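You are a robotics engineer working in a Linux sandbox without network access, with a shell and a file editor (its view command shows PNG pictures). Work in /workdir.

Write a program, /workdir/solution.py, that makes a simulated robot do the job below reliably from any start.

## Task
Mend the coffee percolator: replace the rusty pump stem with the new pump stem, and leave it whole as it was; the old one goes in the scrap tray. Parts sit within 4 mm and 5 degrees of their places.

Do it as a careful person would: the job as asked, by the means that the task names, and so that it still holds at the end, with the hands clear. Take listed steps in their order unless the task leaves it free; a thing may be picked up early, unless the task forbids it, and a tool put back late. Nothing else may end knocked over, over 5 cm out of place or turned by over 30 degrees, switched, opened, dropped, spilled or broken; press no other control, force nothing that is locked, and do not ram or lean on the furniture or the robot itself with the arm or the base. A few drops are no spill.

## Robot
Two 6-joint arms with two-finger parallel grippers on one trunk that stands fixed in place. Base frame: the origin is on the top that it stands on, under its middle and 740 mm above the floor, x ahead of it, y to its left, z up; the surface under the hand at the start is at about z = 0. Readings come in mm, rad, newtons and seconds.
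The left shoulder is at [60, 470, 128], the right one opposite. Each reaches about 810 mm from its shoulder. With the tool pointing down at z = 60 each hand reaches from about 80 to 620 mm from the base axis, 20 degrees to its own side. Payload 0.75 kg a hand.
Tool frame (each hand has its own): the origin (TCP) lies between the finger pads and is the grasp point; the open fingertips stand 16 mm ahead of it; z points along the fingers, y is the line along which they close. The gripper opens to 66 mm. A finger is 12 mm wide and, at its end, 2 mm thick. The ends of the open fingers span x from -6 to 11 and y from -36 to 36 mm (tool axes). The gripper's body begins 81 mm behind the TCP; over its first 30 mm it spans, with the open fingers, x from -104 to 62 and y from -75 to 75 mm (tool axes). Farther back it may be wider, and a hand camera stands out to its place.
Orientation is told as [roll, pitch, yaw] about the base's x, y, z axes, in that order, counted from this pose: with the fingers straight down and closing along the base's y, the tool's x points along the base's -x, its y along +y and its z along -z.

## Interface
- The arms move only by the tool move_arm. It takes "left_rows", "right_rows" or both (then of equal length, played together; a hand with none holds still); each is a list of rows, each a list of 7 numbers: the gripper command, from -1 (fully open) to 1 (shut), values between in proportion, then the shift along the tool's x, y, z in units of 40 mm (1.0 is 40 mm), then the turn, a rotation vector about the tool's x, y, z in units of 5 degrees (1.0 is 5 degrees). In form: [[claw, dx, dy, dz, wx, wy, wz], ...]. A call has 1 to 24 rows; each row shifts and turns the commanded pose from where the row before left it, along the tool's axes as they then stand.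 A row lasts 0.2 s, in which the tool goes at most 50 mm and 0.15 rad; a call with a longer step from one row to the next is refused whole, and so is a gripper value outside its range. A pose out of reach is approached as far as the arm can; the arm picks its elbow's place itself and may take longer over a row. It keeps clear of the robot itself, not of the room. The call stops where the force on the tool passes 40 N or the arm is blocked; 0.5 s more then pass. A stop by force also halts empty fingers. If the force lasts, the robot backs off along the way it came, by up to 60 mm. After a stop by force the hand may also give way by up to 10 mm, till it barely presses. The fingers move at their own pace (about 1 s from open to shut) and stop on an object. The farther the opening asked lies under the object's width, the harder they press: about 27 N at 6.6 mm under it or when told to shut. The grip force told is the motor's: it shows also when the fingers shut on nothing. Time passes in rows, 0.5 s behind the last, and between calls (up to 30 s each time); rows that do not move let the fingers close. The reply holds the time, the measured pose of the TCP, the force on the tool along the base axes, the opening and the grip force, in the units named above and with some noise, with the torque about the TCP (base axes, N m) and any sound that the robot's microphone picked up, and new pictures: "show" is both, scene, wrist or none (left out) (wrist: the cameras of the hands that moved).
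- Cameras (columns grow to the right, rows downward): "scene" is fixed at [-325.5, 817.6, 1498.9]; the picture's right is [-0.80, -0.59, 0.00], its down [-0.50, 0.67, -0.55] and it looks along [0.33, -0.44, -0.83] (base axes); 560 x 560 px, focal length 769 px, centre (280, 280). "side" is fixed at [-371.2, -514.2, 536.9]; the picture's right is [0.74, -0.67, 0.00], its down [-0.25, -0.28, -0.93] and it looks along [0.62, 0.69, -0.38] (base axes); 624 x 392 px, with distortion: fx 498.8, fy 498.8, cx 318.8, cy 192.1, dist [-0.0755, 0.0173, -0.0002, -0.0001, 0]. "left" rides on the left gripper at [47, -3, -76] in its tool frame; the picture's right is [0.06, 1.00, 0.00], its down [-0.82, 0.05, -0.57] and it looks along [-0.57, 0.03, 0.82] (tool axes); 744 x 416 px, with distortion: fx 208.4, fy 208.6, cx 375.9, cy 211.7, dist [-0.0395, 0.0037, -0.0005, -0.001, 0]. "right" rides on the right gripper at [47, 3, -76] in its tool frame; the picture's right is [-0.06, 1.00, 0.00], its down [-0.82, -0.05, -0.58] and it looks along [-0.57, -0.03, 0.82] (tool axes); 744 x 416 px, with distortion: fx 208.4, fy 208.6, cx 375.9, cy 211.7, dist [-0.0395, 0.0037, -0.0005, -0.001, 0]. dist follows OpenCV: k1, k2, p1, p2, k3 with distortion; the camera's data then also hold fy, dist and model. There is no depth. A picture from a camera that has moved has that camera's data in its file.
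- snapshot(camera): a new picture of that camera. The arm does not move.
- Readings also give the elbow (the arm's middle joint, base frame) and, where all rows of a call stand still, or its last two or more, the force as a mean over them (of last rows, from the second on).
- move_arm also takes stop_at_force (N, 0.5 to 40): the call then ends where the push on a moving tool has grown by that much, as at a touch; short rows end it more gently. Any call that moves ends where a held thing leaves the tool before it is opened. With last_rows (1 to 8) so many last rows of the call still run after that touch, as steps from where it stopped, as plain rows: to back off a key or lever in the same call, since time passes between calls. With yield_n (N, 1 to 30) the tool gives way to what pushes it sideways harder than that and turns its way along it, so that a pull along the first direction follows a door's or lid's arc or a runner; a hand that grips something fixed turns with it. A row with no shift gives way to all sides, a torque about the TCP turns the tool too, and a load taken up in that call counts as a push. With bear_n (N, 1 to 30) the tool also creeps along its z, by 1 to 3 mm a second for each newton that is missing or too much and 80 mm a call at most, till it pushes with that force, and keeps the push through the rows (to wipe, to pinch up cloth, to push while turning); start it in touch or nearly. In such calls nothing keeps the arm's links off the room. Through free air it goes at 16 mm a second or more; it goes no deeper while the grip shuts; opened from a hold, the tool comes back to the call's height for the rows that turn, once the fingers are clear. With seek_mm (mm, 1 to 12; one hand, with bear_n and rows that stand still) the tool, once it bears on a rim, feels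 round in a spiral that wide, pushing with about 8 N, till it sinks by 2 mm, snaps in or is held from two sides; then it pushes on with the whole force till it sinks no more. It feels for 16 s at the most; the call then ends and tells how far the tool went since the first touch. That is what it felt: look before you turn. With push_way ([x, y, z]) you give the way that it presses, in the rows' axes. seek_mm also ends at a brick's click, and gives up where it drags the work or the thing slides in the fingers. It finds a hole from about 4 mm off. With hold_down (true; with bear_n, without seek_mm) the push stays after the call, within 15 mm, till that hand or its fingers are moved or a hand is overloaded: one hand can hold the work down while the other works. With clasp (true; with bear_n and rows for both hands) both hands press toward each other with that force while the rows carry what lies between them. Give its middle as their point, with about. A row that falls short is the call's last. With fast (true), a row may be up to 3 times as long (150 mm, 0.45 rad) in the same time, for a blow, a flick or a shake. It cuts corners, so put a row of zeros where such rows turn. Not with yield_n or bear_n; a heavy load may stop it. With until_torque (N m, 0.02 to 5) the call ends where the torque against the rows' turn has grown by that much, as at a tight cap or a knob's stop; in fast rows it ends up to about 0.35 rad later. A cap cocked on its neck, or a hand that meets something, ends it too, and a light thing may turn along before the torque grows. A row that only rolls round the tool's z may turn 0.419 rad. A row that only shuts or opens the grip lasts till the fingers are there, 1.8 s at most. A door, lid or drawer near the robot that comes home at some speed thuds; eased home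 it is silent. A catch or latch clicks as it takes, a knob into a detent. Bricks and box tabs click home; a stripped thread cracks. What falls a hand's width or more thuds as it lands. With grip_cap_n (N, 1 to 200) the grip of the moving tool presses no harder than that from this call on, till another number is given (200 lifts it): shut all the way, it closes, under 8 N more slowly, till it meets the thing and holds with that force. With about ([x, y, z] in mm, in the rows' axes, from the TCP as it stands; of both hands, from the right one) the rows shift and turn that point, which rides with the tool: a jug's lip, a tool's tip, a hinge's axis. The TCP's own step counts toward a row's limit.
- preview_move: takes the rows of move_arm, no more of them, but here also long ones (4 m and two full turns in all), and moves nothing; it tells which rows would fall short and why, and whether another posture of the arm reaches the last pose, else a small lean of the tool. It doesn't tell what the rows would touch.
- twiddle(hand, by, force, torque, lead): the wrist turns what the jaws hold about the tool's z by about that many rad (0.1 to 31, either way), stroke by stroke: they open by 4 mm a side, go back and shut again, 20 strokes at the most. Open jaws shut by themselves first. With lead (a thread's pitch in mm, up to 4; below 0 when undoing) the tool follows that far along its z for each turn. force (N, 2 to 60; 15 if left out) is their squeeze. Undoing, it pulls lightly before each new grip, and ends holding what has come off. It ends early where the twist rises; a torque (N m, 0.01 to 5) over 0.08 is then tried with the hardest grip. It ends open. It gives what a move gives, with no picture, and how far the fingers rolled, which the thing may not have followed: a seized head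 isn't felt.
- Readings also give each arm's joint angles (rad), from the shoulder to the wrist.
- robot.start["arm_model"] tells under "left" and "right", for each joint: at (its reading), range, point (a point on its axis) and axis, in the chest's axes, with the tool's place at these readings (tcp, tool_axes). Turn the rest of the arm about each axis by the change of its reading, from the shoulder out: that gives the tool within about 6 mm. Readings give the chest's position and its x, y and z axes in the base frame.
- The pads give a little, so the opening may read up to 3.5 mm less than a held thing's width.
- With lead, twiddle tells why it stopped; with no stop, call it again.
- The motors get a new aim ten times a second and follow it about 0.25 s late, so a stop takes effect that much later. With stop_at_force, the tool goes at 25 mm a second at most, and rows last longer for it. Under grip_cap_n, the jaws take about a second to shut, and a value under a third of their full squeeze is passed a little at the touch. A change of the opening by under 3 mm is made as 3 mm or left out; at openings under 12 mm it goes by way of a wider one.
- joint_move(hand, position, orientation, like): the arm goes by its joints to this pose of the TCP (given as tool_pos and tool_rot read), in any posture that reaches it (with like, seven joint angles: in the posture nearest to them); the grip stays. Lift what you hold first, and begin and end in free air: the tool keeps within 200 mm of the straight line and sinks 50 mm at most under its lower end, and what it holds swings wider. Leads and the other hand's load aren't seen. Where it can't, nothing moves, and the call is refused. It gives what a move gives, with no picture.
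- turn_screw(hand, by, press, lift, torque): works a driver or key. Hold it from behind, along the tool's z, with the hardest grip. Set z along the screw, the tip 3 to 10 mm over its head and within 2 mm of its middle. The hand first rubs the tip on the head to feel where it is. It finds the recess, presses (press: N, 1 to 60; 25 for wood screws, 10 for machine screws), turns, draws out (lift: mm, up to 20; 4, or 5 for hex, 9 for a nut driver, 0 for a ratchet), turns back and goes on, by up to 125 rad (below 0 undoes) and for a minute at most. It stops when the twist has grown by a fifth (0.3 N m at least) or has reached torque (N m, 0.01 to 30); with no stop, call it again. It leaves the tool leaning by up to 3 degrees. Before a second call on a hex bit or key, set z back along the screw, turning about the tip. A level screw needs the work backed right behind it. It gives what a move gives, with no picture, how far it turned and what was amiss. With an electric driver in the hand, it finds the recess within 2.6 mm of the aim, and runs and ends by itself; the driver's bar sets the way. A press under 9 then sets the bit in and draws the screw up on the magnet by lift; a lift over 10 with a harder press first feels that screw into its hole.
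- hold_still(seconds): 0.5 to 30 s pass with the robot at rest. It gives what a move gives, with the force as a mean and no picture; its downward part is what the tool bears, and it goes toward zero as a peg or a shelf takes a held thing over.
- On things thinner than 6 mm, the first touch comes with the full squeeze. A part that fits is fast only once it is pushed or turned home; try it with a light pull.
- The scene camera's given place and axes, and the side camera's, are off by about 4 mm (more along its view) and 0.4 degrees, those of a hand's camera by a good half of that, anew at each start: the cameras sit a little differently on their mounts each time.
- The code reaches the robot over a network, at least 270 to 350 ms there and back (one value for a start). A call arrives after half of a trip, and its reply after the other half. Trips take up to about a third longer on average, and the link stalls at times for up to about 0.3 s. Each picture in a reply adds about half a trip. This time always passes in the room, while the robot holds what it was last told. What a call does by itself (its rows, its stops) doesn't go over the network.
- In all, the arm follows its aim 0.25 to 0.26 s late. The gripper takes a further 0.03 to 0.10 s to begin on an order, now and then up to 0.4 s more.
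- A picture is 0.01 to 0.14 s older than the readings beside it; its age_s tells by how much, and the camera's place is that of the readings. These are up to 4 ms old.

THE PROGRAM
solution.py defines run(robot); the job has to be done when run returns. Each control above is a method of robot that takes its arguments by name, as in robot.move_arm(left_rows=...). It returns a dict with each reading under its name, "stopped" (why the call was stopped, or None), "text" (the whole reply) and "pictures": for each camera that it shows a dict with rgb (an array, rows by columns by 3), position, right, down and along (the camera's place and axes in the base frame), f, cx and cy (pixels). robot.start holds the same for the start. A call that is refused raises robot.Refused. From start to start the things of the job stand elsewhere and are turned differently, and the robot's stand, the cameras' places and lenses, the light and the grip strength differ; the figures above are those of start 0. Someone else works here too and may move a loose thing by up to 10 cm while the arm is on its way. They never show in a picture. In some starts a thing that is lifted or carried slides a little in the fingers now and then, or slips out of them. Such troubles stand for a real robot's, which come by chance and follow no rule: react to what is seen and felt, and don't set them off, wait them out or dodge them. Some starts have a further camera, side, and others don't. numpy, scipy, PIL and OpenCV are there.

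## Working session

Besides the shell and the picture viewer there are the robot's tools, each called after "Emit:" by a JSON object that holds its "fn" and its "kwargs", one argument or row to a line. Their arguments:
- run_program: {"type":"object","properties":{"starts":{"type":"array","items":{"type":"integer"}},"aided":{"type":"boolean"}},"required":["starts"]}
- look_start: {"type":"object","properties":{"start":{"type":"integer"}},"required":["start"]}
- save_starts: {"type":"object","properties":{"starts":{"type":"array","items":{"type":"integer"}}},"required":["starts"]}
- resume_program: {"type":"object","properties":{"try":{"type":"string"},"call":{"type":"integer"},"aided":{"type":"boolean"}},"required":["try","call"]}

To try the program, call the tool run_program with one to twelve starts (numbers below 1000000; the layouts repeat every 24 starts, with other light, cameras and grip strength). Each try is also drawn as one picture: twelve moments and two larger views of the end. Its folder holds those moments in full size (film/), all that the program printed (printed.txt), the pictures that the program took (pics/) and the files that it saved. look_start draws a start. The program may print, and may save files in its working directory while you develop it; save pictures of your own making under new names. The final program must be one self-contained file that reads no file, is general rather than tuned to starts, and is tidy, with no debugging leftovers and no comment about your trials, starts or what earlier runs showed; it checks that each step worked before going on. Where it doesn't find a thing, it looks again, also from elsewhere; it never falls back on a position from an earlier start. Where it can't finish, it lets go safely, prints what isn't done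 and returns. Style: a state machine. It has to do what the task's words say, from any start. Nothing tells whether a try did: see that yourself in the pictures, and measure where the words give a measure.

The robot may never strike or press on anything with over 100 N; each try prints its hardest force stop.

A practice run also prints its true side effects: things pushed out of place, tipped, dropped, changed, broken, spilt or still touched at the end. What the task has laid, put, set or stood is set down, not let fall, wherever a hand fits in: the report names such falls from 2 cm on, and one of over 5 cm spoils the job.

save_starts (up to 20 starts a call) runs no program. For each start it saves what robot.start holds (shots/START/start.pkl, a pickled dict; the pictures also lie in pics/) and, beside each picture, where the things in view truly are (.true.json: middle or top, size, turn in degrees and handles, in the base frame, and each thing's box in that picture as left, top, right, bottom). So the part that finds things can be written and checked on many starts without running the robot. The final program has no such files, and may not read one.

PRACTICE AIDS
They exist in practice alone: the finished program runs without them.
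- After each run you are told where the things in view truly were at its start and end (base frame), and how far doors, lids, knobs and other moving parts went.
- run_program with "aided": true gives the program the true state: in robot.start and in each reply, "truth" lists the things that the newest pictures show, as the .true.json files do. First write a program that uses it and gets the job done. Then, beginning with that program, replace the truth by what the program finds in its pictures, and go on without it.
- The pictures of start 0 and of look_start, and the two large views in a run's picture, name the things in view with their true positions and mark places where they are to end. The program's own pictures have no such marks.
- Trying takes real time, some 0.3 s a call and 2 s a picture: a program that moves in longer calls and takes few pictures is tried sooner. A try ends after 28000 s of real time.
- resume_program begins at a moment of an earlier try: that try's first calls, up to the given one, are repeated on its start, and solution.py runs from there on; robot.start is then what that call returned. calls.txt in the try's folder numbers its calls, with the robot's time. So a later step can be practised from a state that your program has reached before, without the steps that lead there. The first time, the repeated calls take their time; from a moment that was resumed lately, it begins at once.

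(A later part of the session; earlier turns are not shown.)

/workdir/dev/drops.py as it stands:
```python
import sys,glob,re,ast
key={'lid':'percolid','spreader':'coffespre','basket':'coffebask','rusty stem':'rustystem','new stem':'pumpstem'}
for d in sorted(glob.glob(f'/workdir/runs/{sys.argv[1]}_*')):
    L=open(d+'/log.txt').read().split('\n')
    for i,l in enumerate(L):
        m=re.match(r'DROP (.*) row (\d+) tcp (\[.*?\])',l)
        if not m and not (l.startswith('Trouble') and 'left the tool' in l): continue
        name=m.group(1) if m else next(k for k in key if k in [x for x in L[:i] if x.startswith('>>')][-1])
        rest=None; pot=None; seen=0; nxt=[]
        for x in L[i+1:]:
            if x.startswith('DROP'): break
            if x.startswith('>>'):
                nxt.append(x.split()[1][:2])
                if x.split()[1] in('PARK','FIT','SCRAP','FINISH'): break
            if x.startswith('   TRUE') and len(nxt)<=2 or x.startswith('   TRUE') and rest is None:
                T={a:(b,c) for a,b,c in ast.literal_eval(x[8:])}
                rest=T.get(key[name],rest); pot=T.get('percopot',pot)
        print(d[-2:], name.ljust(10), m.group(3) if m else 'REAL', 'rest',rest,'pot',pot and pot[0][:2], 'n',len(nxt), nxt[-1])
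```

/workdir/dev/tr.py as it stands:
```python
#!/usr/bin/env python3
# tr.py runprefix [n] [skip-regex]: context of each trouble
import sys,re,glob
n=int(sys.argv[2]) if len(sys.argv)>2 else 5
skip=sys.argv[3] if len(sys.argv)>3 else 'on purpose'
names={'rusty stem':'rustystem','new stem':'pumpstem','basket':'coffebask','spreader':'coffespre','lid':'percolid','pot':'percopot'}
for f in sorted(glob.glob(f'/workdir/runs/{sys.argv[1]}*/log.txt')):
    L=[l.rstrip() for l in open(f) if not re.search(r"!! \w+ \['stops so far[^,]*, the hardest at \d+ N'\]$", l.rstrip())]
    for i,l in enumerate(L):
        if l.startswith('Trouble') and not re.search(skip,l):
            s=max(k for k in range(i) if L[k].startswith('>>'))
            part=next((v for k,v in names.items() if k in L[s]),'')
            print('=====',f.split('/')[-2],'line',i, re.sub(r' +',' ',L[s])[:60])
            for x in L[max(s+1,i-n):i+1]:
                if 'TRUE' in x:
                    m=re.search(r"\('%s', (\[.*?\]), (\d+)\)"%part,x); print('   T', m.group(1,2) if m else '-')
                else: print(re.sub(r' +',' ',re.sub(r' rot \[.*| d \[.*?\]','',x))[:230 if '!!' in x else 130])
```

```bash
cd /workdir; python3 dev/drops.py 021; python3 dev/tr.py 021_start82 6 'on purpose|clear place' | head -90
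```

```text
79 lid        [144.6  -9.2 192.5] rest ([144, 60, 25], 0) pot [158, 190] n 4 PA
79 spreader   [253.6 274.6 182.7] rest ([189, 221, 133], 0) pot [158, 190] n 4 PA
79 spreader   [466.  437.3 178.7] rest ([411, 393, 8], 0) pot [158, 190] n 4 PA
80 lid        [ 282.  -349.1   83.9] rest ([304, -366, 25], 0) pot [207, -118] n 4 PA
80 basket     [158.3  48.8 197.5] rest ([83, 135, 20], 0) pot [207, -118] n 4 FI
81 lid        [259.5 340.3 152.3] rest ([261, 311, 25], 0) pot [214, 109] n 4 PA
81 spreader   [296.8 183.1 174.7] rest ([233, 124, 133], 0) pot [214, 109] n 4 PA
81 spreader   [330.5 221.3 179.6] rest ([403, 115, 8], 0) pot [214, 109] n 5 PA
82 lid        [131.8 214.2 197.9] rest ([-10, 259, 24], 139) pot [190, 55] n 30 ST
82 lid        [116.1 245.6 236.3] rest ([139, 262, 24], 139) pot [190, 55] n 4 PA
82 basket     [247.8 328.6 197.3] rest ([258, 357, 47], 88) pot [190, 55] n 47 FI
83 spreader   [ 120.7 -241.7   65.2] rest ([121, -237, 8], 0) pot [297, -96] n 4 PA
84 basket     [331.9 379.2 131.2] rest ([321, 379, 20], 0) pot [174, -5] n 12 PA
84 basket     [198.9  77.1 194.2] rest ([224, 127, 37], 27) pot [174, -5] n 5 FI
84 basket     [182.1  18.2 196.3] rest ([218, 112, 20], 0) pot [173, -5] n 4 FI
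85 lid        [204.2  72.1 199.4] rest ([325, -94, 25], 0) pot [127, 192] n 10 PA
85 spreader   [247.  404.2 176.1] rest ([202, 358, 8], 0) pot [127, 192] n 12 PA
85 basket     [191.4 -28.8 196.4] rest ([188, 50, 20], 0) pot [127, 192] n 5 SC
86 basket     [268.5  -8.9 192.6] rest ([191, 31, 20], 0) pot [364, -76] n 4 FI
86 basket     [365.  -73.7 203.5] rest ([283, -55, 43], 88) pot [364, -76] n 41 FI
===== 021_start82 line 57 >> GATHER lid left tilt 10 spot [120. 240. 0.]
 c38 t70.6 l n2 tcp [ 12.5 261.2 243. ] lag [-3.3 2.6 3. ] F [-0.8 0.1 5.4] w 44.1
 c39 t74.2 l n14 tcp [ 82.4 276. 121. ] lag [-2.2 2.3 4.9] F [ 2.2 -1.5 4.8] w 44.1
 #014 pic18 LID_FALLEN r30 g9 sup 0.62 n 87 h 0 foot [-48.5 257.7 34.3] lean [32.6 13.8]
   T ('[-10, 259, 24]', '139')
Trouble at GATHER: the lid is not where it was
===== 021_start82 line 81 >> TAKE lid left tilt 10 spot [120. 240. 0.]
 c51 t97.4 l n2 tcp [194.1 61.3 160.5] lag [-3.1 2.7 4.1] F [-0.3 -2.6 5.6] w 56.1
 c52 t98.6 l n1 tcp [194.3 60.9 154.7] lag [-1.5 3.1 4.5] F [ 0.7 -1.3 5.8] w 56.1
 c53 t99.6 l n1 tcp [193.1 60.9 151.8] lag [-1. 3.6 4.8] F [ 2.2 -2.1 5.7] w 56.1
 c54 t101.6 l n2 tcp [192.7 60.6 149.5] lag [-1.4 3.3 2.5] F [ 1.5 -3. 5.1] w 0.0
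 c55 t103.7 l n2 tcp [192.4 60.9 149.1] lag [-1.7 3.6 2.1] F [0. 2.5 1.5] w 56.1
   T ('[-10, 259, 24]', '139')
Trouble at TAKE: the lid is not where it was
===== 021_start82 line 112 >> GATHER lid left tilt 10 spot [120. 240. 0.]
   T ('[-10, 259, 24]', '139')
Trouble at GATHER: the lid cannot be picked up as it seems to lie
===== 021_start82 line 141 >> TAKE lid left tilt 10 spot [120. 240. 0.]
 c82 t174.0 l n2 tcp [194.7 59.7 162.2] lag [-3.4 1.5 4.6] F [ 1.3 -1.5 6.1] w 56.1
 c83 t175.0 l n1 tcp [194.1 61.1 154.7] lag [-2.3 2.2 4. ] F [ 1.6 -2.1 5.9] w 56.1
 c84 t176.1 l n1 tcp [193.9 60.7 151.8] lag [-1.5 2.5 4.2] F [ 1.4 -1.5 5.1] w 56.1
 c85 t177.9 l n2 tcp [194. 61.2 149.8] lag [-1.4 3. 2.2] F [-0.1 -0.3 3. ] w 0.0
 c86 t180.0 l n2 tcp [193.8 61.4 149.4] lag [-1.6 3.2 1.8] F [ 1. -1.9 2.7] w 56.4
   T ('[-10, 259, 24]', '139')
Trouble at TAKE: the lid is not where it was
===== 021_start82 line 380 >> GATHER basket left tilt 10 spot [300. 540. 0.]
 c242 t490.5 l n2 tcp [251.6 359.1 244.2] lag [ 1. -0.7 4.2] F [ 0.3 -0.8 5.6] w 66.0
 c243 t492.6 l n6 tcp [244.6 358.7 186.1] lag [ 3.7 -2.5 5.6] F [ 0.3 -0.5 4.6] w 66.0
 #097 pic75 BASKET_FALLEN r30 g9 sup 0.69 n 245 h 0 foot [259.5 374.2 48.6] lean [ -8.3 -56.4]
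 c245 t497.0 l n6 tcp [249.6 363.1 134.8] lag [ 5. -2.9 3.9] F [ 1. -1.4 4.6] w 66.0
 #098 pic76 BASKET_FALLEN r10 g9 sup 0.54 n 123 h 0 foot [259.6 376.3 47.4] lean [ -7.7 -56.7]
   T ('[258, 357, 47]', '88')
Trouble at GATHER: the basket is not where it was
===== 021_start82 line 436 >> STAND basket left tilt 10 spot [300. 540. 0.]
 c277 t595.2 l n8 tcp [301.5 535.8 234.5] lag [ 1.5 -4.2 -5.5] F [-6.4 -2.1 -6.7] w 37.2
 c278 t599.4 l n17 tcp [296.8 567. 84.8] lag [ 5.5 -4. 2. ] F [1.4 2.8 4.9] w 37.2
 c279 t603.8 l n15 tcp [299. 567. 39.5] lag [ 7.7 -4. 1.7] F [0. 2.9 6. ] w 34.8
   T ('[313, 538, 32]', '18')
Trouble at STAND: nothing bears the basket
===== 021_start82 line 447 >> STAND basket left tilt 10 spot [300. 540. 0.]
 c284 t614.5 l n3 tcp [280.9 615.3 235. ] lag [ 0.9 -4.7 -5. ] F [-6.4 -4.5 -5.3] w 34.5
 c285 t618.8 l n17 tcp [262.7 635.6 83.7] lag [ 6.9 -5.7 0.9] F [0. 3.3 3.9] w 34.5
 c286 t622.7 l n15 tcp [263. 636.2 38.1] lag [ 7.2 -5.1 0.3] F [0.1 1.9 6. ] w 34.5
   T ('[291, 619, 31]', '17')
Trouble at STAND: nothing bears the basket
===== 021_start82 line 458 >> STAND basket left tilt 10 spot [300. 540. 0.]
 c291 t633.7 l n5 tcp [361.3 607.3 233.5] lag [ 1.3 -2.7 -6.5] F [-8.9 -4.1 -6.9] w 34.5
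 c292 t638.1 l n18 tcp [360.9 638.3 82.2] lag [ 6.2 -3.5 -0.6] F [1.8 1.7 4.5] w 34.5
 c293 t642.0 l n15 tcp [362.4 638.2 37.8] lag [ 7.7 -3.6 0. ] F [0.5 2.7 5.7] w 34.5
   T ('[372, 608, 31]', '17')
Trouble at STAND: nothing bears the basket
===== 021_start82 line 469 >> STAND basket left tilt 10 spot [300. 540. 0.]
 c298 t653.2 l n5 tcp [385.1 530.5 235.2] lag [ 5.1 0.5 -4.8] F [10.8 2.6 5.3] w 34.5
 c299 t657.7 l n18 tcp [366.5 552.4 84.2] lag [ 7.2 -2.3 1.4] F [0.5 2. 4.5] w 34.5
 c300 t661.6 l n15 tcp [367.3 550.9 39.7] lag [ 8. -3.8 1.9] F [1.4 3.2 4.1] w 34.5
   T ('[393, 530, 33]', '17')
Trouble at STAND: nothing bears the basket
===== 021_start82 line 480 >> STAND basket left tilt 10 spot [300. 540. 0.]
 c305 t672.8 l n4 tcp [442.9 586.4 234.8] lag [ 2.9 -3.6 -5.2] F [-10.9 -3.2 -7.4] w 34.5
 c306 t677.0 l n17 tcp [438.7 617.7 81.7] lag [ 8.1 -3.1 -1.1] F [0.9 2.9 4.3] w 34.5
 c307 t680.9 l n15 tcp [439.2 617.5 37.4] lag [ 8.6 -3.3 -0.4] F [1.8 2.4 3.9] w 34.5
   T ('[453, 589, 31]', '17')
Trouble at STAND: nothing bears the basket
===== 021_start82 line 491 >> STAND basket left tilt 10 spot [300. 540. 0.]
 c312 t691.9 l n4 tcp [523.7 609.5 234.4] lag [ 3.7 -0.5 -5.6] F [-16.3 -4. -8. ] w 34.5
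 c313 t696.1 l n17 tcp [509.5 634.5 81.4] lag [ 6.2 -3. -1.4] F [1.1 3. 4.2] w 34.5
 c314 t699.9 l n15 tcp [511.7 633.4 36.9] lag [ 8.4 -4.1 -0.9] F [2.2 2.7 5.8] w 34.5
   T ('[532, 609, 31]', '17')
Trouble at STAND: nothing bears the basket
===== 021_start82 line 502 >> STAND basket left tilt 10 spot [300. 540. 0.]
 c319 t711.0 l n5 tcp [565.2 538. 235. ] lag [ 5.2 -2. -5. ] F [-20.2 -3.1 -10.6] w 34.5
 c320 t715.5 l n18 tcp [547.1 562.5 81.6] lag [ 6.6 -3.1 -1.2] F [1. 2.3 4.1] w 34.5
 c321 t719.4 l n15 tcp [548.8 562.5 37.9] lag [ 8.3 -3.1 0.1] F [2.2 2.9 3.2] w 34.5
   T ('[572, 540, 32]', '16')
Trouble at STAND: nothing bears the basket
===== 021_start82 line 513 >> STAND basket left tilt 10 spot [300. 540. 0.]
 c326 t730.5 l n4 tcp [489.8 522.5 228.7] lag [ 9.8 2.5 -11.3] F [16.5 2.8 5.5] w 34.5
 c327 t735.1 l n19 tcp [464.5 538.1 83.9] lag [ 9.6 -2.1 1.1] F [2. 3. 3.6] w 34.5
 c328 t739.0 l n15 tcp [463.8 537.4 37. ] lag [ 8.9 -2.8 -0.8] F [-0.8 0.3 6.1] w 34.5
   T ('[493, 521, 31]', '16')
Trouble at STAND: nothing bears the basket
===== 021_start82 line 524 >> STAND basket left tilt 10 spot [300. 540. 0.]
 c333 t750.4 l n4 tcp [428.1 460.6 233.1] lag [ 8.1 0.6 -6.9] F [13.6 0.2 4.8] w 34.2
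 c334 t754.7 l n17 tcp [431.2 493.8 84.3] lag [10. 1.6 1.5] F [2.3 2.4 3.2] w 34.2
 c335 t758.6 l n15 tcp [430.7 491.5 37.2] lag [ 9.5 -0.7 -0.6] F [2. 2.6 3.5] w 34.2
   T ('[434, 459, 31]', '16')
Trouble at STAND: nothing bears the basket
===== 021_start82 line 535 >> STAND basket left tilt 10 spot [300. 540. 0.]
 c340 t770.6 l n8 tcp [615.5 471.4 236.8] lag [ 5.5 1.4 -3.2] F [-23.4 0.5 -10.8] w 34.2
 c341 t775.2 l n18 tcp [602.8 497.7 83.5] lag [ 8.6 -0.4 0.7] F [2.7 2. 4.5] w 34.2
```

```bash
cd /workdir; python3 dev/tr.py 021_start86 12 'on purpose|clear place' | head -60; grep -n -A4 "SEARCH basket" runs/021_start86/log.txt | grep FALLEN | sed -E 's/ +/ /g; s/ d \[[^]]*\]//' | head -20
```

```text
===== 021_start86 line 256 >> GATHER basket right tilt 10 spot [190. -50. 0.]
   T ('[283, -55, 43]', '88')
Trouble at GATHER: the basket cannot be picked up as it seems to lie
===== 021_start86 line 278 >> GATHER basket right tilt 10 spot [190. -50. 0.]
   T ('[283, -55, 43]', '88')
Trouble at GATHER: the basket cannot be picked up as it seems to lie
===== 021_start86 line 384 >> GATHER basket right tilt 10 spot [190. -50. 0.]
 #110 pic78 BASKET_FALLEN r30 g9 sup 0.74 n 168 h 0 foot [412.6 617.6 19.7] lean [ 0.7 57.2]
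 c236 t574.9 l n7 tcp [388.4 632.3 105.3] lag [ 0. -1.8 6.7] F [1.6 0. 4.9] w 66.1
 #111 pic79 BASKET_FALLEN r10 g9 sup 0.73 n 154 h 0 foot [397.4 620.2 27.3] lean [ 0.7 57.2]
 c238 t578.4 l n3 tcp [379.9 642.2 88.9] lag [-0.4 -2.7 5.3] F [-1.6 -1.9 1.1] w 66.1
 c239 t579.5 l n1 tcp [381.8 643.4 82.4] lag [-1. -2.2 4.9] F [-1.6 -0.8 3.8] w 66.1
 c240 t580.5 l n1 tcp [382.9 643.9 79.7] lag [-1.4 -1.1 5. ] F [-0.8 -1.1 5.2] w 66.1
 c241 t582.7 l n7 tcp [389.1 643.2 63.6] lag [-0.1 -0.9 7.2] F [1. 1.2 6.2] w 66.1
 c242 t584.8 l n2 tcp [389. 642.2 61.7] lag [-0.2 -1.9 5.3] F [0.3 0.6 2.5] w 0.0
 c243 t586.8 l n2 tcp [389.5 641.6 61.6] lag [ 0.3 -2.5 5.2] F [-1.9 -0.2 1.8] w 64.4
 c244 t588.7 l n5 tcp [376.3 641.6 89.6] lag [-2.5 -4.4 -5.4] F [ 0.8 -0.2 -8.6] w 64.4
 c245 t591.7 l n11 tcp [375.7 639.5 241.3] lag [-0.6 -2.1 1.3] F [-8.8 -4.2 -6.7] w 64.4
   T ('[283, -55, 43]', '88')
Trouble at GATHER: the basket got away from the fingers
===== 021_start86 line 431 >> GATHER basket left tilt 10 spot [190. -50. 0.]
 #122 pic85 BASKET_FALLEN r30 g9 sup 0.78 n 177 h 0 foot [401.3 616.3 58.2] lean [-0.2 57.1]
 c263 t664.3 l n5 tcp [400.1 630.3 145.5] lag [-0.3 -1.2 6.3] F [ 1.8 -0.3 5.6] w 64.4
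 #123 pic86 BASKET_FALLEN r10 g9 sup 0.85 n 181 h 0 foot [391.4 620.9 63.8] lean [-0.2 57.3]
 c265 t667.9 l n3 tcp [391.5 642.3 129.6] lag [ 0.1 -0.4 5.9] F [-0.2 -1. 3.5] w 64.4
 c266 t668.9 l n1 tcp [390.1 641.2 122.7] lag [-0.8 -0.6 6. ] F [1.4 1.9 5.7] w 64.4
 c267 t670.0 l n1 tcp [391.2 642.1 119. ] lag [-0.7 0.2 5.8] F [0.5 1.6 5.4] w 64.4
 c268 t672.3 l n7 tcp [391.5 641.6 101. ] lag [-0.5 -0.2 6.8] F [1. 0.3 5.4] w 64.4
 c269 t674.3 l n2 tcp [391.4 640.4 99.1] lag [-0.6 -1.4 4.9] F [2.8 1.4 3.2] w 0.0
 c270 t676.8 l n2 tcp [391.3 640.4 99. ] lag [-0.7 -1.4 4.8] F [-0.8 -0.6 -0.3] w 64.4
 c271 t678.4 l n4 tcp [388.4 639.4 126.7] lag [-3.4 -2.7 -7.5] F [ 0.4 0. -8. ] w 64.4
 c272 t681.3 l n10 tcp [389. 639.7 239. ] lag [ 0.6 0.3 -1. ] F [11.7 5.7 5.7] w 64.4
   T ('[283, -55, 43]', '88')
Trouble at GATHER: the basket got away from the fingers
270- #073 pic57 BASKET_FALLEN r48 g138 sup 0.66 n 152 h 0 foot [ 548.4 -277.3 52.2] lean [-5.1 57. ]
275- #075 pic58 BASKET_FALLEN r48 g138 sup 0.77 n 180 h 0 foot [ 561.2 -111.1 43.5] lean [-15. 54.5]
294- #081 pic64 BASKET_FALLEN r48 g138 sup 0.81 n 191 h 33 foot [ 414.7 -298.2 -37.5] lean [-4. -0.3]
299- #083 pic65 BASKET_FALLEN r48 g138 sup 0.78 n 182 h 48 foot [ 412.9 -296.1 -38.2] lean [-3.5 -2.5]
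305- #085 pic66 BASKET_FALLEN r48 g138 sup 0.69 n 161 h 0 foot [565.9 140.2 28.2] lean [-12.9 -55.4]
310- #087 pic67 BASKET_FALLEN r48 g138 sup 0.71 n 164 h 0 foot [562.1 143.9 34.5] lean [ -6. -56.9]
316- #089 pic68 BASKET_FALLEN r48 g138 sup 0.35 n 124 h 0 foot [214.6 -75.2 38.3] lean [ 49.4 -28.5]
322- #091 pic69 BASKET_FALLEN r48 g138 sup 0.18 n 43 h 4 foot [235.4 171.2 25.8] lean [-35.4 5.3]
335- #097 pic71 BASKET_FALLEN r48 g138 sup 0.36 n 84 h 0 foot [ 313.7 -266.5 34.6] lean [57. 2.]
341- #099 pic72 BASKET_FALLEN r48 g138 sup 0.64 n 228 h 3 foot [371.1 211.1 53.6] lean [-8.2 56.2]
347- #101 pic73 BASKET_FALLEN r48 g138 sup 0.07 n 16 h 0 foot [ 401. -411. 30.9] lean [-41.4 10.1]
353- #103 pic74 BASKET_FALLEN r48 g138 sup 0.00 n 0 h 0 foot [370. 460. -1.3] lean [0. 0.]
358- #105 pic75 BASKET_FALLEN r48 g138 sup 0.79 n 184 h 0 foot [295.9 609.1 63.2] lean [-0.5 56.5]
363- #107 pic76 BASKET_FALLEN r48 g138 sup 0.71 n 253 h 0 foot [430.6 655.9 48.3] lean [ 0.3 -56.9]
368- #109 pic77 BASKET_FALLEN r48 g138 sup 0.83 n 192 h 0 foot [405.4 615.4 36.1] lean [-0.2 56.7]
392- #113 pic80 BASKET_FALLEN r48 g138 sup 0.53 n 188 h 0 foot [ -15. -259.2 30.5] lean [-54.9 -0.1]
398- #115 pic81 BASKET_FALLEN r48 g138 sup 0.53 n 188 h 0 foot [ -8.3 195.8 29.7] lean [-55.2 -0.5]
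403- #117 pic82 BASKET_FALLEN r48 g138 sup 0.67 n 182 h 4 foot [10.7 21.4 6.5] lean [ 0.3 -14.5]
409- #119 pic83 BASKET_FALLEN r48 g138 sup 0.71 n 165 h 0 foot [ -57.7 -104.5 64. ] lean [-56.8 -0.3]
415- #121 pic84 BASKET_FALLEN r48 g138 sup 0.79 n 184 h 0 foot [399.1 613.4 50.8] lean [-0.2 56.7]
```

```bash
cd /workdir; wc -l src/*; cat dev/build.sh; cat src/00_head.py src/10_view.py src/20_parts.py
```

```text
   82 src/00_head.py
  145 src/10_view.py
  194 src/20_parts.py
   73 src/25_find.py
  276 src/30_arm.py
   85 src/35_things.py
  663 src/40_job.py
 1518 total
#!/bin/bash
# build.sh [final | drop P MAX SEED PARTS]
cd /workdir; cat src/*.py > solution.py; [ "$1" = final ] || cat dev/hook.py >> solution.py
if [ "$1" = drop ]; then echo "DROP_P, DROP_MAX, DROP_SEED, DROP_PARTS = $2, $3, $4, '${5:-lid spreader basket rusty stem new stem}'" >> solution.py; cat dev/drop.py >> solution.py; fi
python3 -m py_compile solution.py && wc -l solution.py
"""Mend the coffee percolator: swap its rusty pump stem for the new one.

Lid, spreader and basket are lifted out and parked on the table, the rusty stem
is stood in the scrap tray, and the percolator is built up again round the new
stem. The arms are soft and their readings are off by millimetres and degrees,
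so every grasp and every fit is guided by the hand's own camera.

Lengths are in mm, in the base frame.
"""
from collections import defaultdict, namedtuple
from dataclasses import dataclass
from enum import Enum
from functools import partial
from itertools import islice, product
from typing import Callable

import cv2
import numpy as np
from scipy import ndimage
from scipy.spatial.transform import Rotation

UP = np.array([0.0, 0.0, 1.0])


def unit(v):
    return v / np.linalg.norm(v, axis=-1, keepdims=True)


def turn(rotvec):
    return Rotation.from_rotvec(rotvec).as_matrix()


def turn_onto(a, b):
    """The shortest rotation that takes direction a onto direction b."""
    axis = np.cross(a, b)
    sine = np.linalg.norm(axis)
    return turn(axis * np.arctan2(sine, a @ b) / sine) if sine > 1e-9 else np.eye(3)


def angle_between(a, b):
    return np.degrees(np.arccos(np.clip(a @ b, -1.0, 1.0)))


def apart(a, b):
    """Distance seen from above."""
    return np.linalg.norm(np.asarray(a)[..., :2] - np.asarray(b)[..., :2], axis=-1)


def at_height(place, z):
    return np.array([place[0], place[1], z], float)


def ramp(value, zero, one):
    return np.clip((value - zero) / (one - zero), 0.0, 1.0)


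def grid(middle, reach, step):
    """Points on the table's plane, in a square round middle."""
    steps = np.arange(-round(reach / step), round(reach / step) + 1) * float(step)
    return np.stack(np.meshgrid(middle[0] + steps, middle[1] + steps, 0.0, indexing="ij"), -1).reshape(-1, 3)


def circle(radius, count, z=0.0):
    a = np.arange(count) * 2 * np.pi / count
    return np.stack([radius * np.cos(a), radius * np.sin(a), np.full(count, z)], -1)


class Pose(namedtuple("Pose", "foot axis")):
    """Where a round part is: the middle of its underside, and its axis."""

    def point(self, height):
        return self.foot + height * self.axis

    def place(self, points):
        return points @ turn_onto(UP, self.axis).T + self.foot

    def lean(self):
        return angle_between(self.axis, UP)


def upright(place, z=0.0):
    return Pose(at_height(place, z), UP)


# ---------------------------------------------------------------- pictures

class View:
    """A picture together with the place and axes of its camera."""

    def __init__(self, picture, position=None, axes=None):
        self.rgb = np.asarray(picture["rgb"], np.float32)[..., :3] / 255
        self.position = np.array(picture["position"], float) if position is None else position
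        self.axes = self.axes_of(picture) if axes is None else axes
        self.focal = np.array([picture["f"], picture.get("fy", picture["f"])], float)
        self.centre = np.array([picture["cx"], picture["cy"]], float)
        self.dist = np.array(picture.get("dist", np.zeros(5)), float)
        self.clear = np.ones(self.rgb.shape[:2], np.uint8)
        self.discs = []
        self._maps = {}

    @staticmethod
    def axes_of(picture):
        u, _, vt = np.linalg.svd(np.array([picture[k] for k in ("right", "down", "along")], float))
        return u @ vt

    def pixel(self, points):
        c = (points - self.position) @ self.axes.T
        depth = np.maximum(c[..., 2], 1e-3)
        x, y = c[..., 0] / depth, c[..., 1] / depth
        k1, k2, p1, p2, k3 = self.dist
        r2 = np.minimum(x * x + y * y, 7.0)
        gain = 1 + r2 * (k1 + r2 * (k2 + r2 * k3))
        u = x * gain + 2 * p1 * x * y + p2 * (r2 + 2 * x * x)
        v = y * gain + p1 * (r2 + 2 * y * y) + 2 * p2 * x * y
        return np.stack([u, v], -1) * self.focal + self.centre

    def undistorted(self, pixels):
        """The rays through pixels, in the camera's axes."""
        if not len(pixels):
            return np.zeros((0, 3))
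        (fx, fy), (cx, cy) = self.focal, self.centre
        matrix = np.array([[fx, 0, cx], [0, fy, cy], [0, 0, 1]])
        flat = cv2.undistortPointsIter(np.asarray(pixels, float).reshape(-1, 1, 2), matrix, self.dist,
                                       None, None, (cv2.TERM_CRITERIA_COUNT, 20, 0))[:, 0]
        return unit(np.c_[flat, np.ones(len(flat))])

    def lookup(self, image, pixels):
        """Nearest-pixel values; outside the picture, those of its border."""
        rows, cols = image.shape[:2]
        return image[np.clip(np.rint(pixels[..., 1]), 0, rows - 1).astype(int),
                     np.clip(np.rint(pixels[..., 0]), 0, cols - 1).astype(int)]

    def shows(self, points, pixels, discs=()):
        """Which points lie in the picture, behind neither a finger nor a disc."""
        rows, cols = self.clear.shape
        seen = ((pixels > 2) & (pixels < (cols - 3, rows - 3))).all(-1) & (self.lookup(self.clear, pixels) > 0)
        return seen & self.unhidden(self.position, points, [*self.discs, *discs])

    @staticmethod
    def unhidden(eye, points, discs):
        seen, lines = np.ones(points.shape[:-1], bool), points - eye
        for middle, normal, radius in discs:
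            share = ((middle - eye) @ normal) / (lines @ normal + 1e-9)
            off = np.linalg.norm(eye + lines * share[..., None] - middle, axis=-1)
            seen &= ~((share > 0) & (share < 0.995) & (off < radius))
        return seen

    def colour(self, name):
        """How surely each pixel is table, metal, blue, red or rust, from 0 to 1."""
        if name not in self._maps:
            soft = cv2.GaussianBlur(self.rgb, (0, 0), 0.7)
            r, g, b = np.log(soft + 0.03).transpose(2, 0, 1)
            light, yellow, red = soft.max(2), (r + g) / 2 - b, r - g
            sample = (yellow > 0.35) & (red > -0.2) & (red < 0.3) & (light > 0.3) & (self.clear > 0)
            if sample.sum() > 2000:
                red, share = red - np.median(red[sample]), yellow / np.median(yellow[sample])
            else:
                share = yellow / 0.65
            neutral = ramp(abs(red), 0.26, 0.16)
            self._maps.update(
                table=ramp(share, 0.55, 0.78) * ramp(abs(red), 0.18, 0.1) * ramp(light, 0.14, 0.22),
                metal=ramp(share, 0.75, 0.5) * ramp(yellow, -0.5, -0.3) * neutral * ramp(light, 0.14, 0.24),
                blue=ramp(b - r, 0.3, 0.55) * ramp(b - g, 0.08, 0.25),
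                red=ramp(red, 0.3, 0.55),
                rust=ramp(red, 0.1, 0.24) * ramp(red, 0.62, 0.48) * ramp(light, 0.08, 0.16))
        return self._maps[name]

    def share(self, name, points, discs=()):
        """The share of a colour over the last axis of points, and how many of them are in view."""
        pixels = self.pixel(points)
        seen = self.shows(points, pixels, discs)
        return (self.lookup(self.colour(name), pixels) * seen).mean(-1), seen.mean(-1)

    def slopes(self, blur):
        """Colour slopes along columns and rows, relative to the local brightness."""
        if blur not in self._maps:
            soft = cv2.GaussianBlur(self.rgb, (0, 0), blur)
            scale = blur / (soft.mean(2, keepdims=True) + 0.12)
            self._maps[blur] = np.stack([np.gradient(soft, axis=1) * scale, np.gradient(soft, axis=0) * scale], 2)
        return self._maps[blur]

    def dark_spots(self):
        """The rays to small dark spots, such as perforations."""
        if "spots" not in self._maps:
            blob = ndimage.gaussian_laplace(np.log(self.rgb.mean(2) + 0.03), 1.1)
            peak = (blob == ndimage.maximum_filter(blob, 3)) & (blob > 0.05) & (self.clear > 0)
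            v, u = np.add(np.nonzero(peak[1:-1, 1:-1]), 1)
            left, right, above, below = blob[v, u - 1], blob[v, u + 1], blob[v - 1, u], blob[v + 1, u]
            bend_u, bend_v = left + right - 2 * blob[v, u] - 1e-9, above + below - 2 * blob[v, u] - 1e-9
            pixels = np.c_[u + 0.5 * (left - right) / bend_u, v + 0.5 * (above - below) / bend_v]
            self._maps["spots"] = self.undistorted(pixels[(bend_u / bend_v > 0.4) & (bend_u / bend_v < 2.5)])
        return self._maps["spots"] @ self.axes

    def edges(self, pixels, normals, senses, reach):
        """For each pixel, how far along its normal the nearest strong edge lies (else NaN).

        A sense is the way the colour changes along the normal; zeros take any change."""
        steps = np.arange(-reach - 1.0, reach + 1.01, 0.5)
        line = pixels[:, None] + steps[None, :, None] * normals[:, None]
        side = (normals[:, ::-1] * (1, -1))[:, None]
        profile = 0
        for k in (-1.0, 0.0, 1.0):
            at = (line + k * side).astype(np.float32)
            profile = profile + cv2.remap(self.rgb, at[..., 0], at[..., 1], cv2.INTER_CUBIC,
                                          borderMode=cv2.BORDER_REPLICATE) / 3
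        change = ndimage.gaussian_filter1d(profile, 1.2, axis=1, order=1, mode="nearest") * 2
        slope = np.where(senses.any(1)[:, None], np.einsum("nsc,nc->ns", change, senses),
                         np.linalg.norm(change, axis=2))
        strength = slope / (profile.mean(2) + 0.12)
        peak = (slope[:, 1:-1] >= slope[:, :-2]) & (slope[:, 1:-1] > slope[:, 2:])
        merit = np.sqrt(np.maximum(strength[:, 1:-1], 0)) * peak / (1 + 0.5 * (steps[1:-1] / reach) ** 2)
        n, best = np.arange(len(pixels)), merit.argmax(1) + 1
        a, b, c = slope[n, best - 1], slope[n, best], slope[n, best + 1]
        found = peak[n, best - 1] & (strength[n, best] > 0.045)
        return np.where(found, steps[best] + 0.25 * (a - c) / np.minimum(a - 2 * b + c, -1e-9), np.nan)


def robust_step(predict, state, misses, prior, spread, scale):
    """One Gauss-Newton step that leaves outliers aside. predict(state) is to grow by misses."""
    now = predict(state)
    slope = np.stack([(predict(state + step) - now) / step.sum() for step in np.diag(spread * 1e-3)], 1)
    change = np.zeros(len(state))
    for _ in range(5):
        weight = 1 / (1 + ((misses - slope @ change) / scale) ** 2) ** 2
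        normal = slope.T @ (slope * weight[:, None]) + np.diag(spread ** -2.0)
        change = np.linalg.solve(normal, slope.T @ (weight * misses) + (prior - state) / spread ** 2)
    return state + change, misses - slope @ change


# ---------------------------------------------------------------- the parts and their outlines

ANY = np.zeros(3)
LIGHTER = np.full(3, 0.58)
UNRED = np.array([-0.9, -0.4, 0.0])
NEAR_SIDE, FAR_SIDE = (-0.7, 0.7), (1.5, 4.8)

# An edge round the axis. sense: how the colour changes outward; arc: the angles that show, 0 facing the camera.
Ring = namedtuple("Ring", "radius height count sense arc", defaults=(ANY, (0, 2 * np.pi)))
# The two sides of a round rod.
Rod = namedtuple("Rod", "radius low high count")


class Shape(namedtuple("Shape", "radius height rings rods holes solids", defaults=((), None, ()))):
    """holes: (height, radii of the circles of holes); solids: (height, radius) of discs that hide things."""

    def outline(self, pose, eye):
        """Points on the edges, the way outward at each, the edges' tangents, senses and numbers."""
        to_eye = eye - pose.foot
        toward = unit(to_eye - (to_eye @ pose.axis) * pose.axis + (1e-6, 0, 0))
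        across = np.cross(pose.axis, toward)
        pieces = []
        for ring in self.rings:
            a = np.linspace(*ring.arc, 2 * ring.count + 1)[1::2, None]
            out, tangent = np.cos(a) * toward + np.sin(a) * across, np.cos(a) * across - np.sin(a) * toward
            pieces.append((pose.point(ring.height) + ring.radius * out, out, tangent, ring.sense))
        for rod in self.rods:
            out = np.repeat([across, -across], rod.count, 0)
            heights = np.tile(np.linspace(rod.low, rod.high, rod.count), 2)[:, None]
            pieces.append((pose.point(heights) + rod.radius * out, out, np.tile(pose.axis, (len(out), 1)), ANY))
        columns = [(p, out, tangent, np.tile(sense, (len(p), 1)), np.full(len(p), number))
                   for number, (p, out, tangent, sense) in enumerate(pieces)]
        return [np.concatenate(column) for column in zip(*columns)]

    def discs(self, pose, margin=0.0):
        return [(pose.point(height), pose.axis, radius + margin) for height, radius in self.solids]

    def inside(self, pose):
        """Some points well within the part."""
        return pose.place(np.concatenate([circle(0.6 * r, int(r / 3), height) for height, r in self.solids]))

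    def middle(self, pose):
        return pose.point(self.height / 2)

    def lowest(self, pose):
        return min(pose.point(height)[2] - r * np.hypot(*pose.axis[:2]) for height, r in self.solids)

    def resting(self, place, leans):
        """The poses in which the part lies on place, at each of these leans and all round."""
        axes = [way for lean in np.radians(leans) for way in circle(np.sin(lean), 1 + int(36 * np.sin(lean)), np.cos(lean))]
        poses = [Pose(place - self.height / 2 * axis, axis) for axis in axes]
        return [Pose(pose.foot + (place[2] - self.lowest(pose)) * UP, pose.axis) for pose in poses]


POT = Shape(58.0, 125.0, [Ring(53.8, 125, 120), Ring(49.9, 125, 60), Ring(57.8, 1, 20, ANY, NEAR_SIDE)],
            solids=[(125, 53.3), (85, 53.3), (50, 53.3), (20, 53.3)])
LID = Shape(54.5, 49.0, [Ring(54.5, 8, 140)], solids=[(8, 54.0), (25, 11), (35, 14), (44, 12)])
SPREADER = Shape(45.0, 15.0, [Ring(45.1, 3, 110), Ring(9.3, 15, 20), Ring(5.5, 15, 16, LIGHTER)],
                 holes=(3, 15 + 4.81 * np.arange(6)), solids=[(3, 44.6), (9, 9), (15, 5)])
BASKET = Shape(44.0, 40.0, [Ring(44, 40, 110), Ring(40.8, 40, 50), Ring(8.6, 40, 20), Ring(5.4, 40, 16, LIGHTER)],
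               holes=(3, 13 + 4.8 * np.arange(6)), solids=[(0, 42), (20, 43), (39, 43.5)])
STEM = Shape(25.0, 118.0, [Ring(25, 2, 60), Ring(11, 56, 30), Ring(4.6, 116.5, 24, ANY, FAR_SIDE)],
             [Rod(4.5, 64, 112, 10)], solids=[(2, 24.5), (55, 10.8)] + [(h, 4.2) for h in (*range(60, 115, 5), 116)])
STEM_IN_POT = STEM._replace(rings=[Ring(4.6, 116.5, 40, UNRED, FAR_SIDE), Ring(11, 56, 24, UNRED)],
                            rods=[Rod(4.5, 80, 114, 8)])
# A part that has fallen over shows other edges as well.
LID_FALLEN = LID._replace(rings=[Ring(54.5, 7, 110), Ring(47.5, 0, 30)])
SPREADER_FALLEN = SPREADER._replace(rings=[*SPREADER.rings, Ring(8.5, 0, 20)])
BASKET_FALLEN = BASKET._replace(rings=[*BASKET.rings, Ring(42.6, -0.1, 110), Ring(8.5, -0.1, 20)],
                                rods=[Rod(43.8, 4, 36, 14)])
STEM_FALLEN = STEM._replace(rings=[Ring(11, 54, 16), Ring(25, 1, 50), Ring(4.5, 118, 8)],
                            rods=[Rod(4.5, 18, 46, 10), Rod(4.5, 62, 114, 18)])

# How far a part may be from where it is expected: sideways and in height (mm), and in lean (degrees).
Slack = namedtuple("Slack", "reach height lean")
# support: the share of the visible outline that lies on edges; points, holes: how many edge points and holes agree.
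Sighting = namedtuple("Sighting", "pose support points holes")


def outline_in(view, shape, pose):
    """The outline's points, with their pixels, normals, senses and edge numbers, and which ones show."""
    points, out, tangents, senses, numbers = shape.outline(pose, view.position)
    pixels = view.pixel(points)
    normals = unit(view.pixel(points + 0.01 * tangents) - pixels)[:, ::-1] * (1, -1)
    normals *= np.sign(((view.pixel(points + 0.01 * out) - pixels) * normals).sum(1))[:, None]
    return points, pixels, normals, senses, numbers, view.shows(points, pixels, shape.discs(pose))


def match_outline(view, shape, pose, shifts, blur):
    """For each shift of the pose, how well the outline lies on edges of the picture."""
    points, _, normals, senses, _, _ = outline_in(view, shape, pose)
    keep = np.nonzero(View.unhidden(view.position, points, shape.discs(pose)))[0][::2]
    moved, normals, senses = points[keep] + shifts[:, None], normals[keep], senses[keep]
    pixels = view.pixel(moved)
    slopes = view.lookup(view.slopes(blur), pixels)
    across = slopes[..., 0, :] * normals[:, :1] + slopes[..., 1, :] * normals[:, 1:]
    along = np.linalg.norm(slopes[..., 0, :] * normals[:, 1:] - slopes[..., 1, :] * normals[:, :1], axis=-1)
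    edge = np.where(senses.any(1), (across * senses).sum(-1), np.linalg.norm(across, axis=-1))
    seen = view.shows(moved, pixels)
    return (np.tanh(np.maximum(edge - 1.5 * along, 0) / 0.15) * seen).sum(1) / (seen.sum(1) + 0.15 * len(keep))


def hole_radii(view, rays, pose, height):
    """How far from the axis the rays meet the perforated face."""
    middle = pose.point(height)
    reach = ((middle - view.position) @ pose.axis) / np.minimum(rays @ pose.axis, -1e-3)
    return np.linalg.norm(view.position + rays * reach[:, None] - middle, axis=1)


def fit_outline(view, shape, pose, expected, slack, reaches):
    """Draw the outline onto the picture's edges, which are sought within ever fewer pixels."""
    pivot, frame = shape.rings[0].height, turn_onto(UP, expected.axis)

    def pose_of(state):
        axis = frame @ unit(np.r_[state[3:], 1.0])
        return Pose(state[:3] - pivot * axis, axis)

    slant = pose.axis @ frame
    state = np.r_[pose.point(pivot), slant[:2] / slant[2]]
    prior = np.r_[state[:2], expected.point(pivot)[2], 0.0, 0.0]
    spread = np.r_[30.0, 30.0, slack.height, np.radians([slack.lean] * 2)]
    rays = np.zeros((0, 3))
    for reach in reaches:
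        _, pixels, normals, senses, _, seen = outline_in(view, shape, pose_of(state))
        if seen.sum() < 12:
            return Sighting(pose, 0.0, 0, 0)
        misses = np.full(len(seen), np.nan)
        misses[seen] = view.edges(pixels[seen], normals[seen], senses[seen], reach)
        used = np.isfinite(misses)
        wanted = misses[used]
        scale = view.focal[0] / np.linalg.norm(state[:3] - view.position)
        if shape.holes and reach <= 2:
            height, radii = shape.holes
            off = radii - hole_radii(view, view.dark_spots(), pose_of(state), height)[:, None]
            off = off[np.arange(len(off)), abs(off).argmin(1)]
            rays, wanted = view.dark_spots()[abs(off) < 2], np.r_[wanted, scale * off[abs(off) < 2]]

        def predict(s):
            p = pose_of(s)
            along = (view.pixel(shape.outline(p, view.position)[0][used]) * normals[used]).sum(1)
            return np.r_[along, scale * hole_radii(view, rays, p, shape.holes[0])] if len(rays) else along

        state, left = robust_step(predict, state, wanted, prior, spread, max(0.8, 0.6 * reach))
    points = int((abs(left[:used.sum()]) < 1.0).sum())
    support = points / max(seen.sum(), 0.2 * len(seen))
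    return Sighting(pose_of(state), support, points, int((abs(left[used.sum():]) < 0.45).sum()))


def leaning(pose, degrees, pivot):
    """The pose, and the same leant all round by each of these angles, about the height pivot."""
    turns = [np.radians(angle) * way for angle in degrees for way in circle(1.0, 8) @ turn_onto(UP, pose.axis).T]
    axes = [pose.axis] + [turn(rotvec) @ pose.axis for rotvec in turns]
    return [Pose(pose.point(pivot) - pivot * axis, axis) for axis in axes]


def merit(sighting):
    return sighting.points * sighting.support + sighting.holes


def sharpen(view, shape, sighting, expected, slack):
    """Edges that lie close together may have been mistaken for each other: try other heights, leans and places."""
    pivot, shifts, starts = shape.rings[0].height, grid((0, 0), 4, 1), []
    middle = sighting.pose.point(pivot)
    line = view.position - middle
    for z in expected.point(pivot)[2] + np.linspace(-1, 1, 5) * slack.height:
        level = Pose(middle + line * (z - middle[2]) / line[2] - pivot * expected.axis, expected.axis)
        for pose in leaning(level, [slack.lean], pivot):
            scores = match_outline(view, shape, pose, shifts, 1.0)
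            starts.append((scores.max(), Pose(pose.foot + shifts[scores.argmax()], pose.axis)))
    poses = [sighting.pose] + [pose for _, pose in sorted(starts, key=lambda start: -start[0])[:4]]
    return max([sighting] + [fit_outline(view, shape, p, expected, slack, (4, 3, 2, 1.5, 1.5)) for p in poses], key=merit)


def sight(view, shape, guesses, slack):
    """Find a part within the slack of one of the guessed poses."""
    step = float(np.clip(slack.reach / 12, 1.0, 4.0))
    size = view.focal[0] / np.linalg.norm(guesses[0].point(shape.rings[0].height) - view.position)
    blur = float(np.clip(np.round(step * size), 2, 6) / 2)
    shifts, starts = grid((0, 0), slack.reach, step), []
    for guess in guesses:
        scores = match_outline(view, shape, guess, shifts, blur)
        starts += [(score, Pose(guess.foot + shift, guess.axis), guess)
                   for score, shift in peaks(shifts, scores, -1, 2 * step + 1)]
    found = [(fit_outline(view, shape, guesses[0], guesses[0], slack, (2, 1.5, 1.5)), guesses[0])]
    for _, pose, guess in sorted(starts, key=lambda start: -start[0])[:3 + min(len(guesses) // 4, 7)]:
        found.append((fit_outline(view, shape, pose, guess, slack, (5, 3, 2, 1.5)), guess))
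    best, guess = max(found, key=lambda f: merit(f[0]))
    if max(slack.height, slack.lean) > 2:
        best = sharpen(view, shape, best, guess, slack)
    if 0.4 < best.support < 0.85:
        best = sharpen(view, shape, best, guess, slack)
    return best
```

```bash
cd /workdir; cat src/25_find.py
```

```text
# ---------------------------------------------------------------- rough finding, by colour, in any camera

def facing(view, places, offsets):
    """Points given as (toward the camera, across, up) from each place."""
    toward = unit((view.position - places) * (1, 1, 0) + (1e-6, 0, 0))
    across = np.cross(UP, toward)
    offsets = np.asarray(offsets, float)
    return places[:, None] + offsets[:, :1] * toward[:, None] + offsets[:, 1:2] * across[:, None] + offsets[:, 2:] * UP


def pot_score(view, places):
    body = np.concatenate([circle(47, 8, z) for z in (8, 45, 85, 120)])
    beside = [(0, y, z) for y in (-72, 72) for z in (30, 70, 120)] + [(-68, y, 140) for y in (-30, 0, 30)]
    before = [(72, 0, 0), (64, 35, 0), (64, -35, 0)]
    blue, _ = view.share("blue", facing(view, places, body))
    table, _ = view.share("table", facing(view, places, body))
    spill, _ = view.share("blue", facing(view, places, beside + before))
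    ground, _ = view.share("table", facing(view, places, beside + before))
    return blue * (1 + 0.5 * ground - 1.5 * spill) - table


def tray_score(view, places):
    red, _ = view.share("red", places[:, None] + np.r_[circle(30, 8, 10), circle(62, 16, 15)])
    spill, _ = view.share("red", places[:, None] + circle(125, 16, 15))
    return red - spill


def stem_score(view, places):
    """A round patch of metal with the table all round it, and more metal over it."""
    foot = places[:, None] + np.r_[circle(11.25, 6, 4), circle(19.5, 12, 4)]
    top = places[:, None] + np.r_[circle(7, 4, 56), circle(1, 2, 117)]
    beside = facing(view, places, np.r_[circle(36, 12), circle(49, 12)])
    patch = view.share("metal", foot)[0] * (0.4 + 0.6 * view.share("table", beside)[0]) - view.share("metal", beside)[0]
    return patch * (0.75 + 0.25 * view.share("metal", top)[0])


def litter_score(view, places, colour, discs):
    """Something small of this colour that lies about, however it is turned, and is behind none of the discs."""
    patch = np.concatenate([circle(radius, radius // 2 + 1, 18) for radius in (8, 20, 32, 44)])
    inside, _ = view.share(colour, places[:, None] + patch, discs)
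    spill, _ = view.share(colour, places[:, None] + circle(90, 20), discs)
    return np.tanh(4 * inside) * (1 - spill) + 0.3 * inside - spill


def tray_corners(view, place):
    """The corners of the tray, if a hand's camera shows most of it near place."""
    places = grid(place, 210, 5) + 20 * UP
    red = (view.share("red", places[:, None])[0] > 0.5).reshape(2 * (int(np.sqrt(len(places))),))
    red = places[ndimage.binary_opening(red).ravel()]
    patch = red[apart(red, np.median(red, 0)) < 170] if len(red) else red
    if len(patch) < 100:
        return None
    box = cv2.minAreaRect(patch[:, :2].astype(np.float32))
    return cv2.boxPoints(box).astype(float) if 110 < min(box[1]) and max(box[1]) < 220 else None


def in_tray(view, place, radius):
    red, shown = view.share("red", place + circle(radius + 10, 24))
    return red > 0.5 * shown


def peaks(places, scores, least, spacing, count=3):
    """The best places that are well apart, as (score, place)."""
    scores, found = scores.copy(), []
    while len(found) < count and scores.max() > least:
        best = scores.argmax()
        near = apart(places, places[best]) < spacing
        top = near & (scores >= scores[best] - 0.08 * abs(scores[best]))
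        found.append((scores[best], places[top].mean(0)))
        scores[near] = -np.inf
    return found
```

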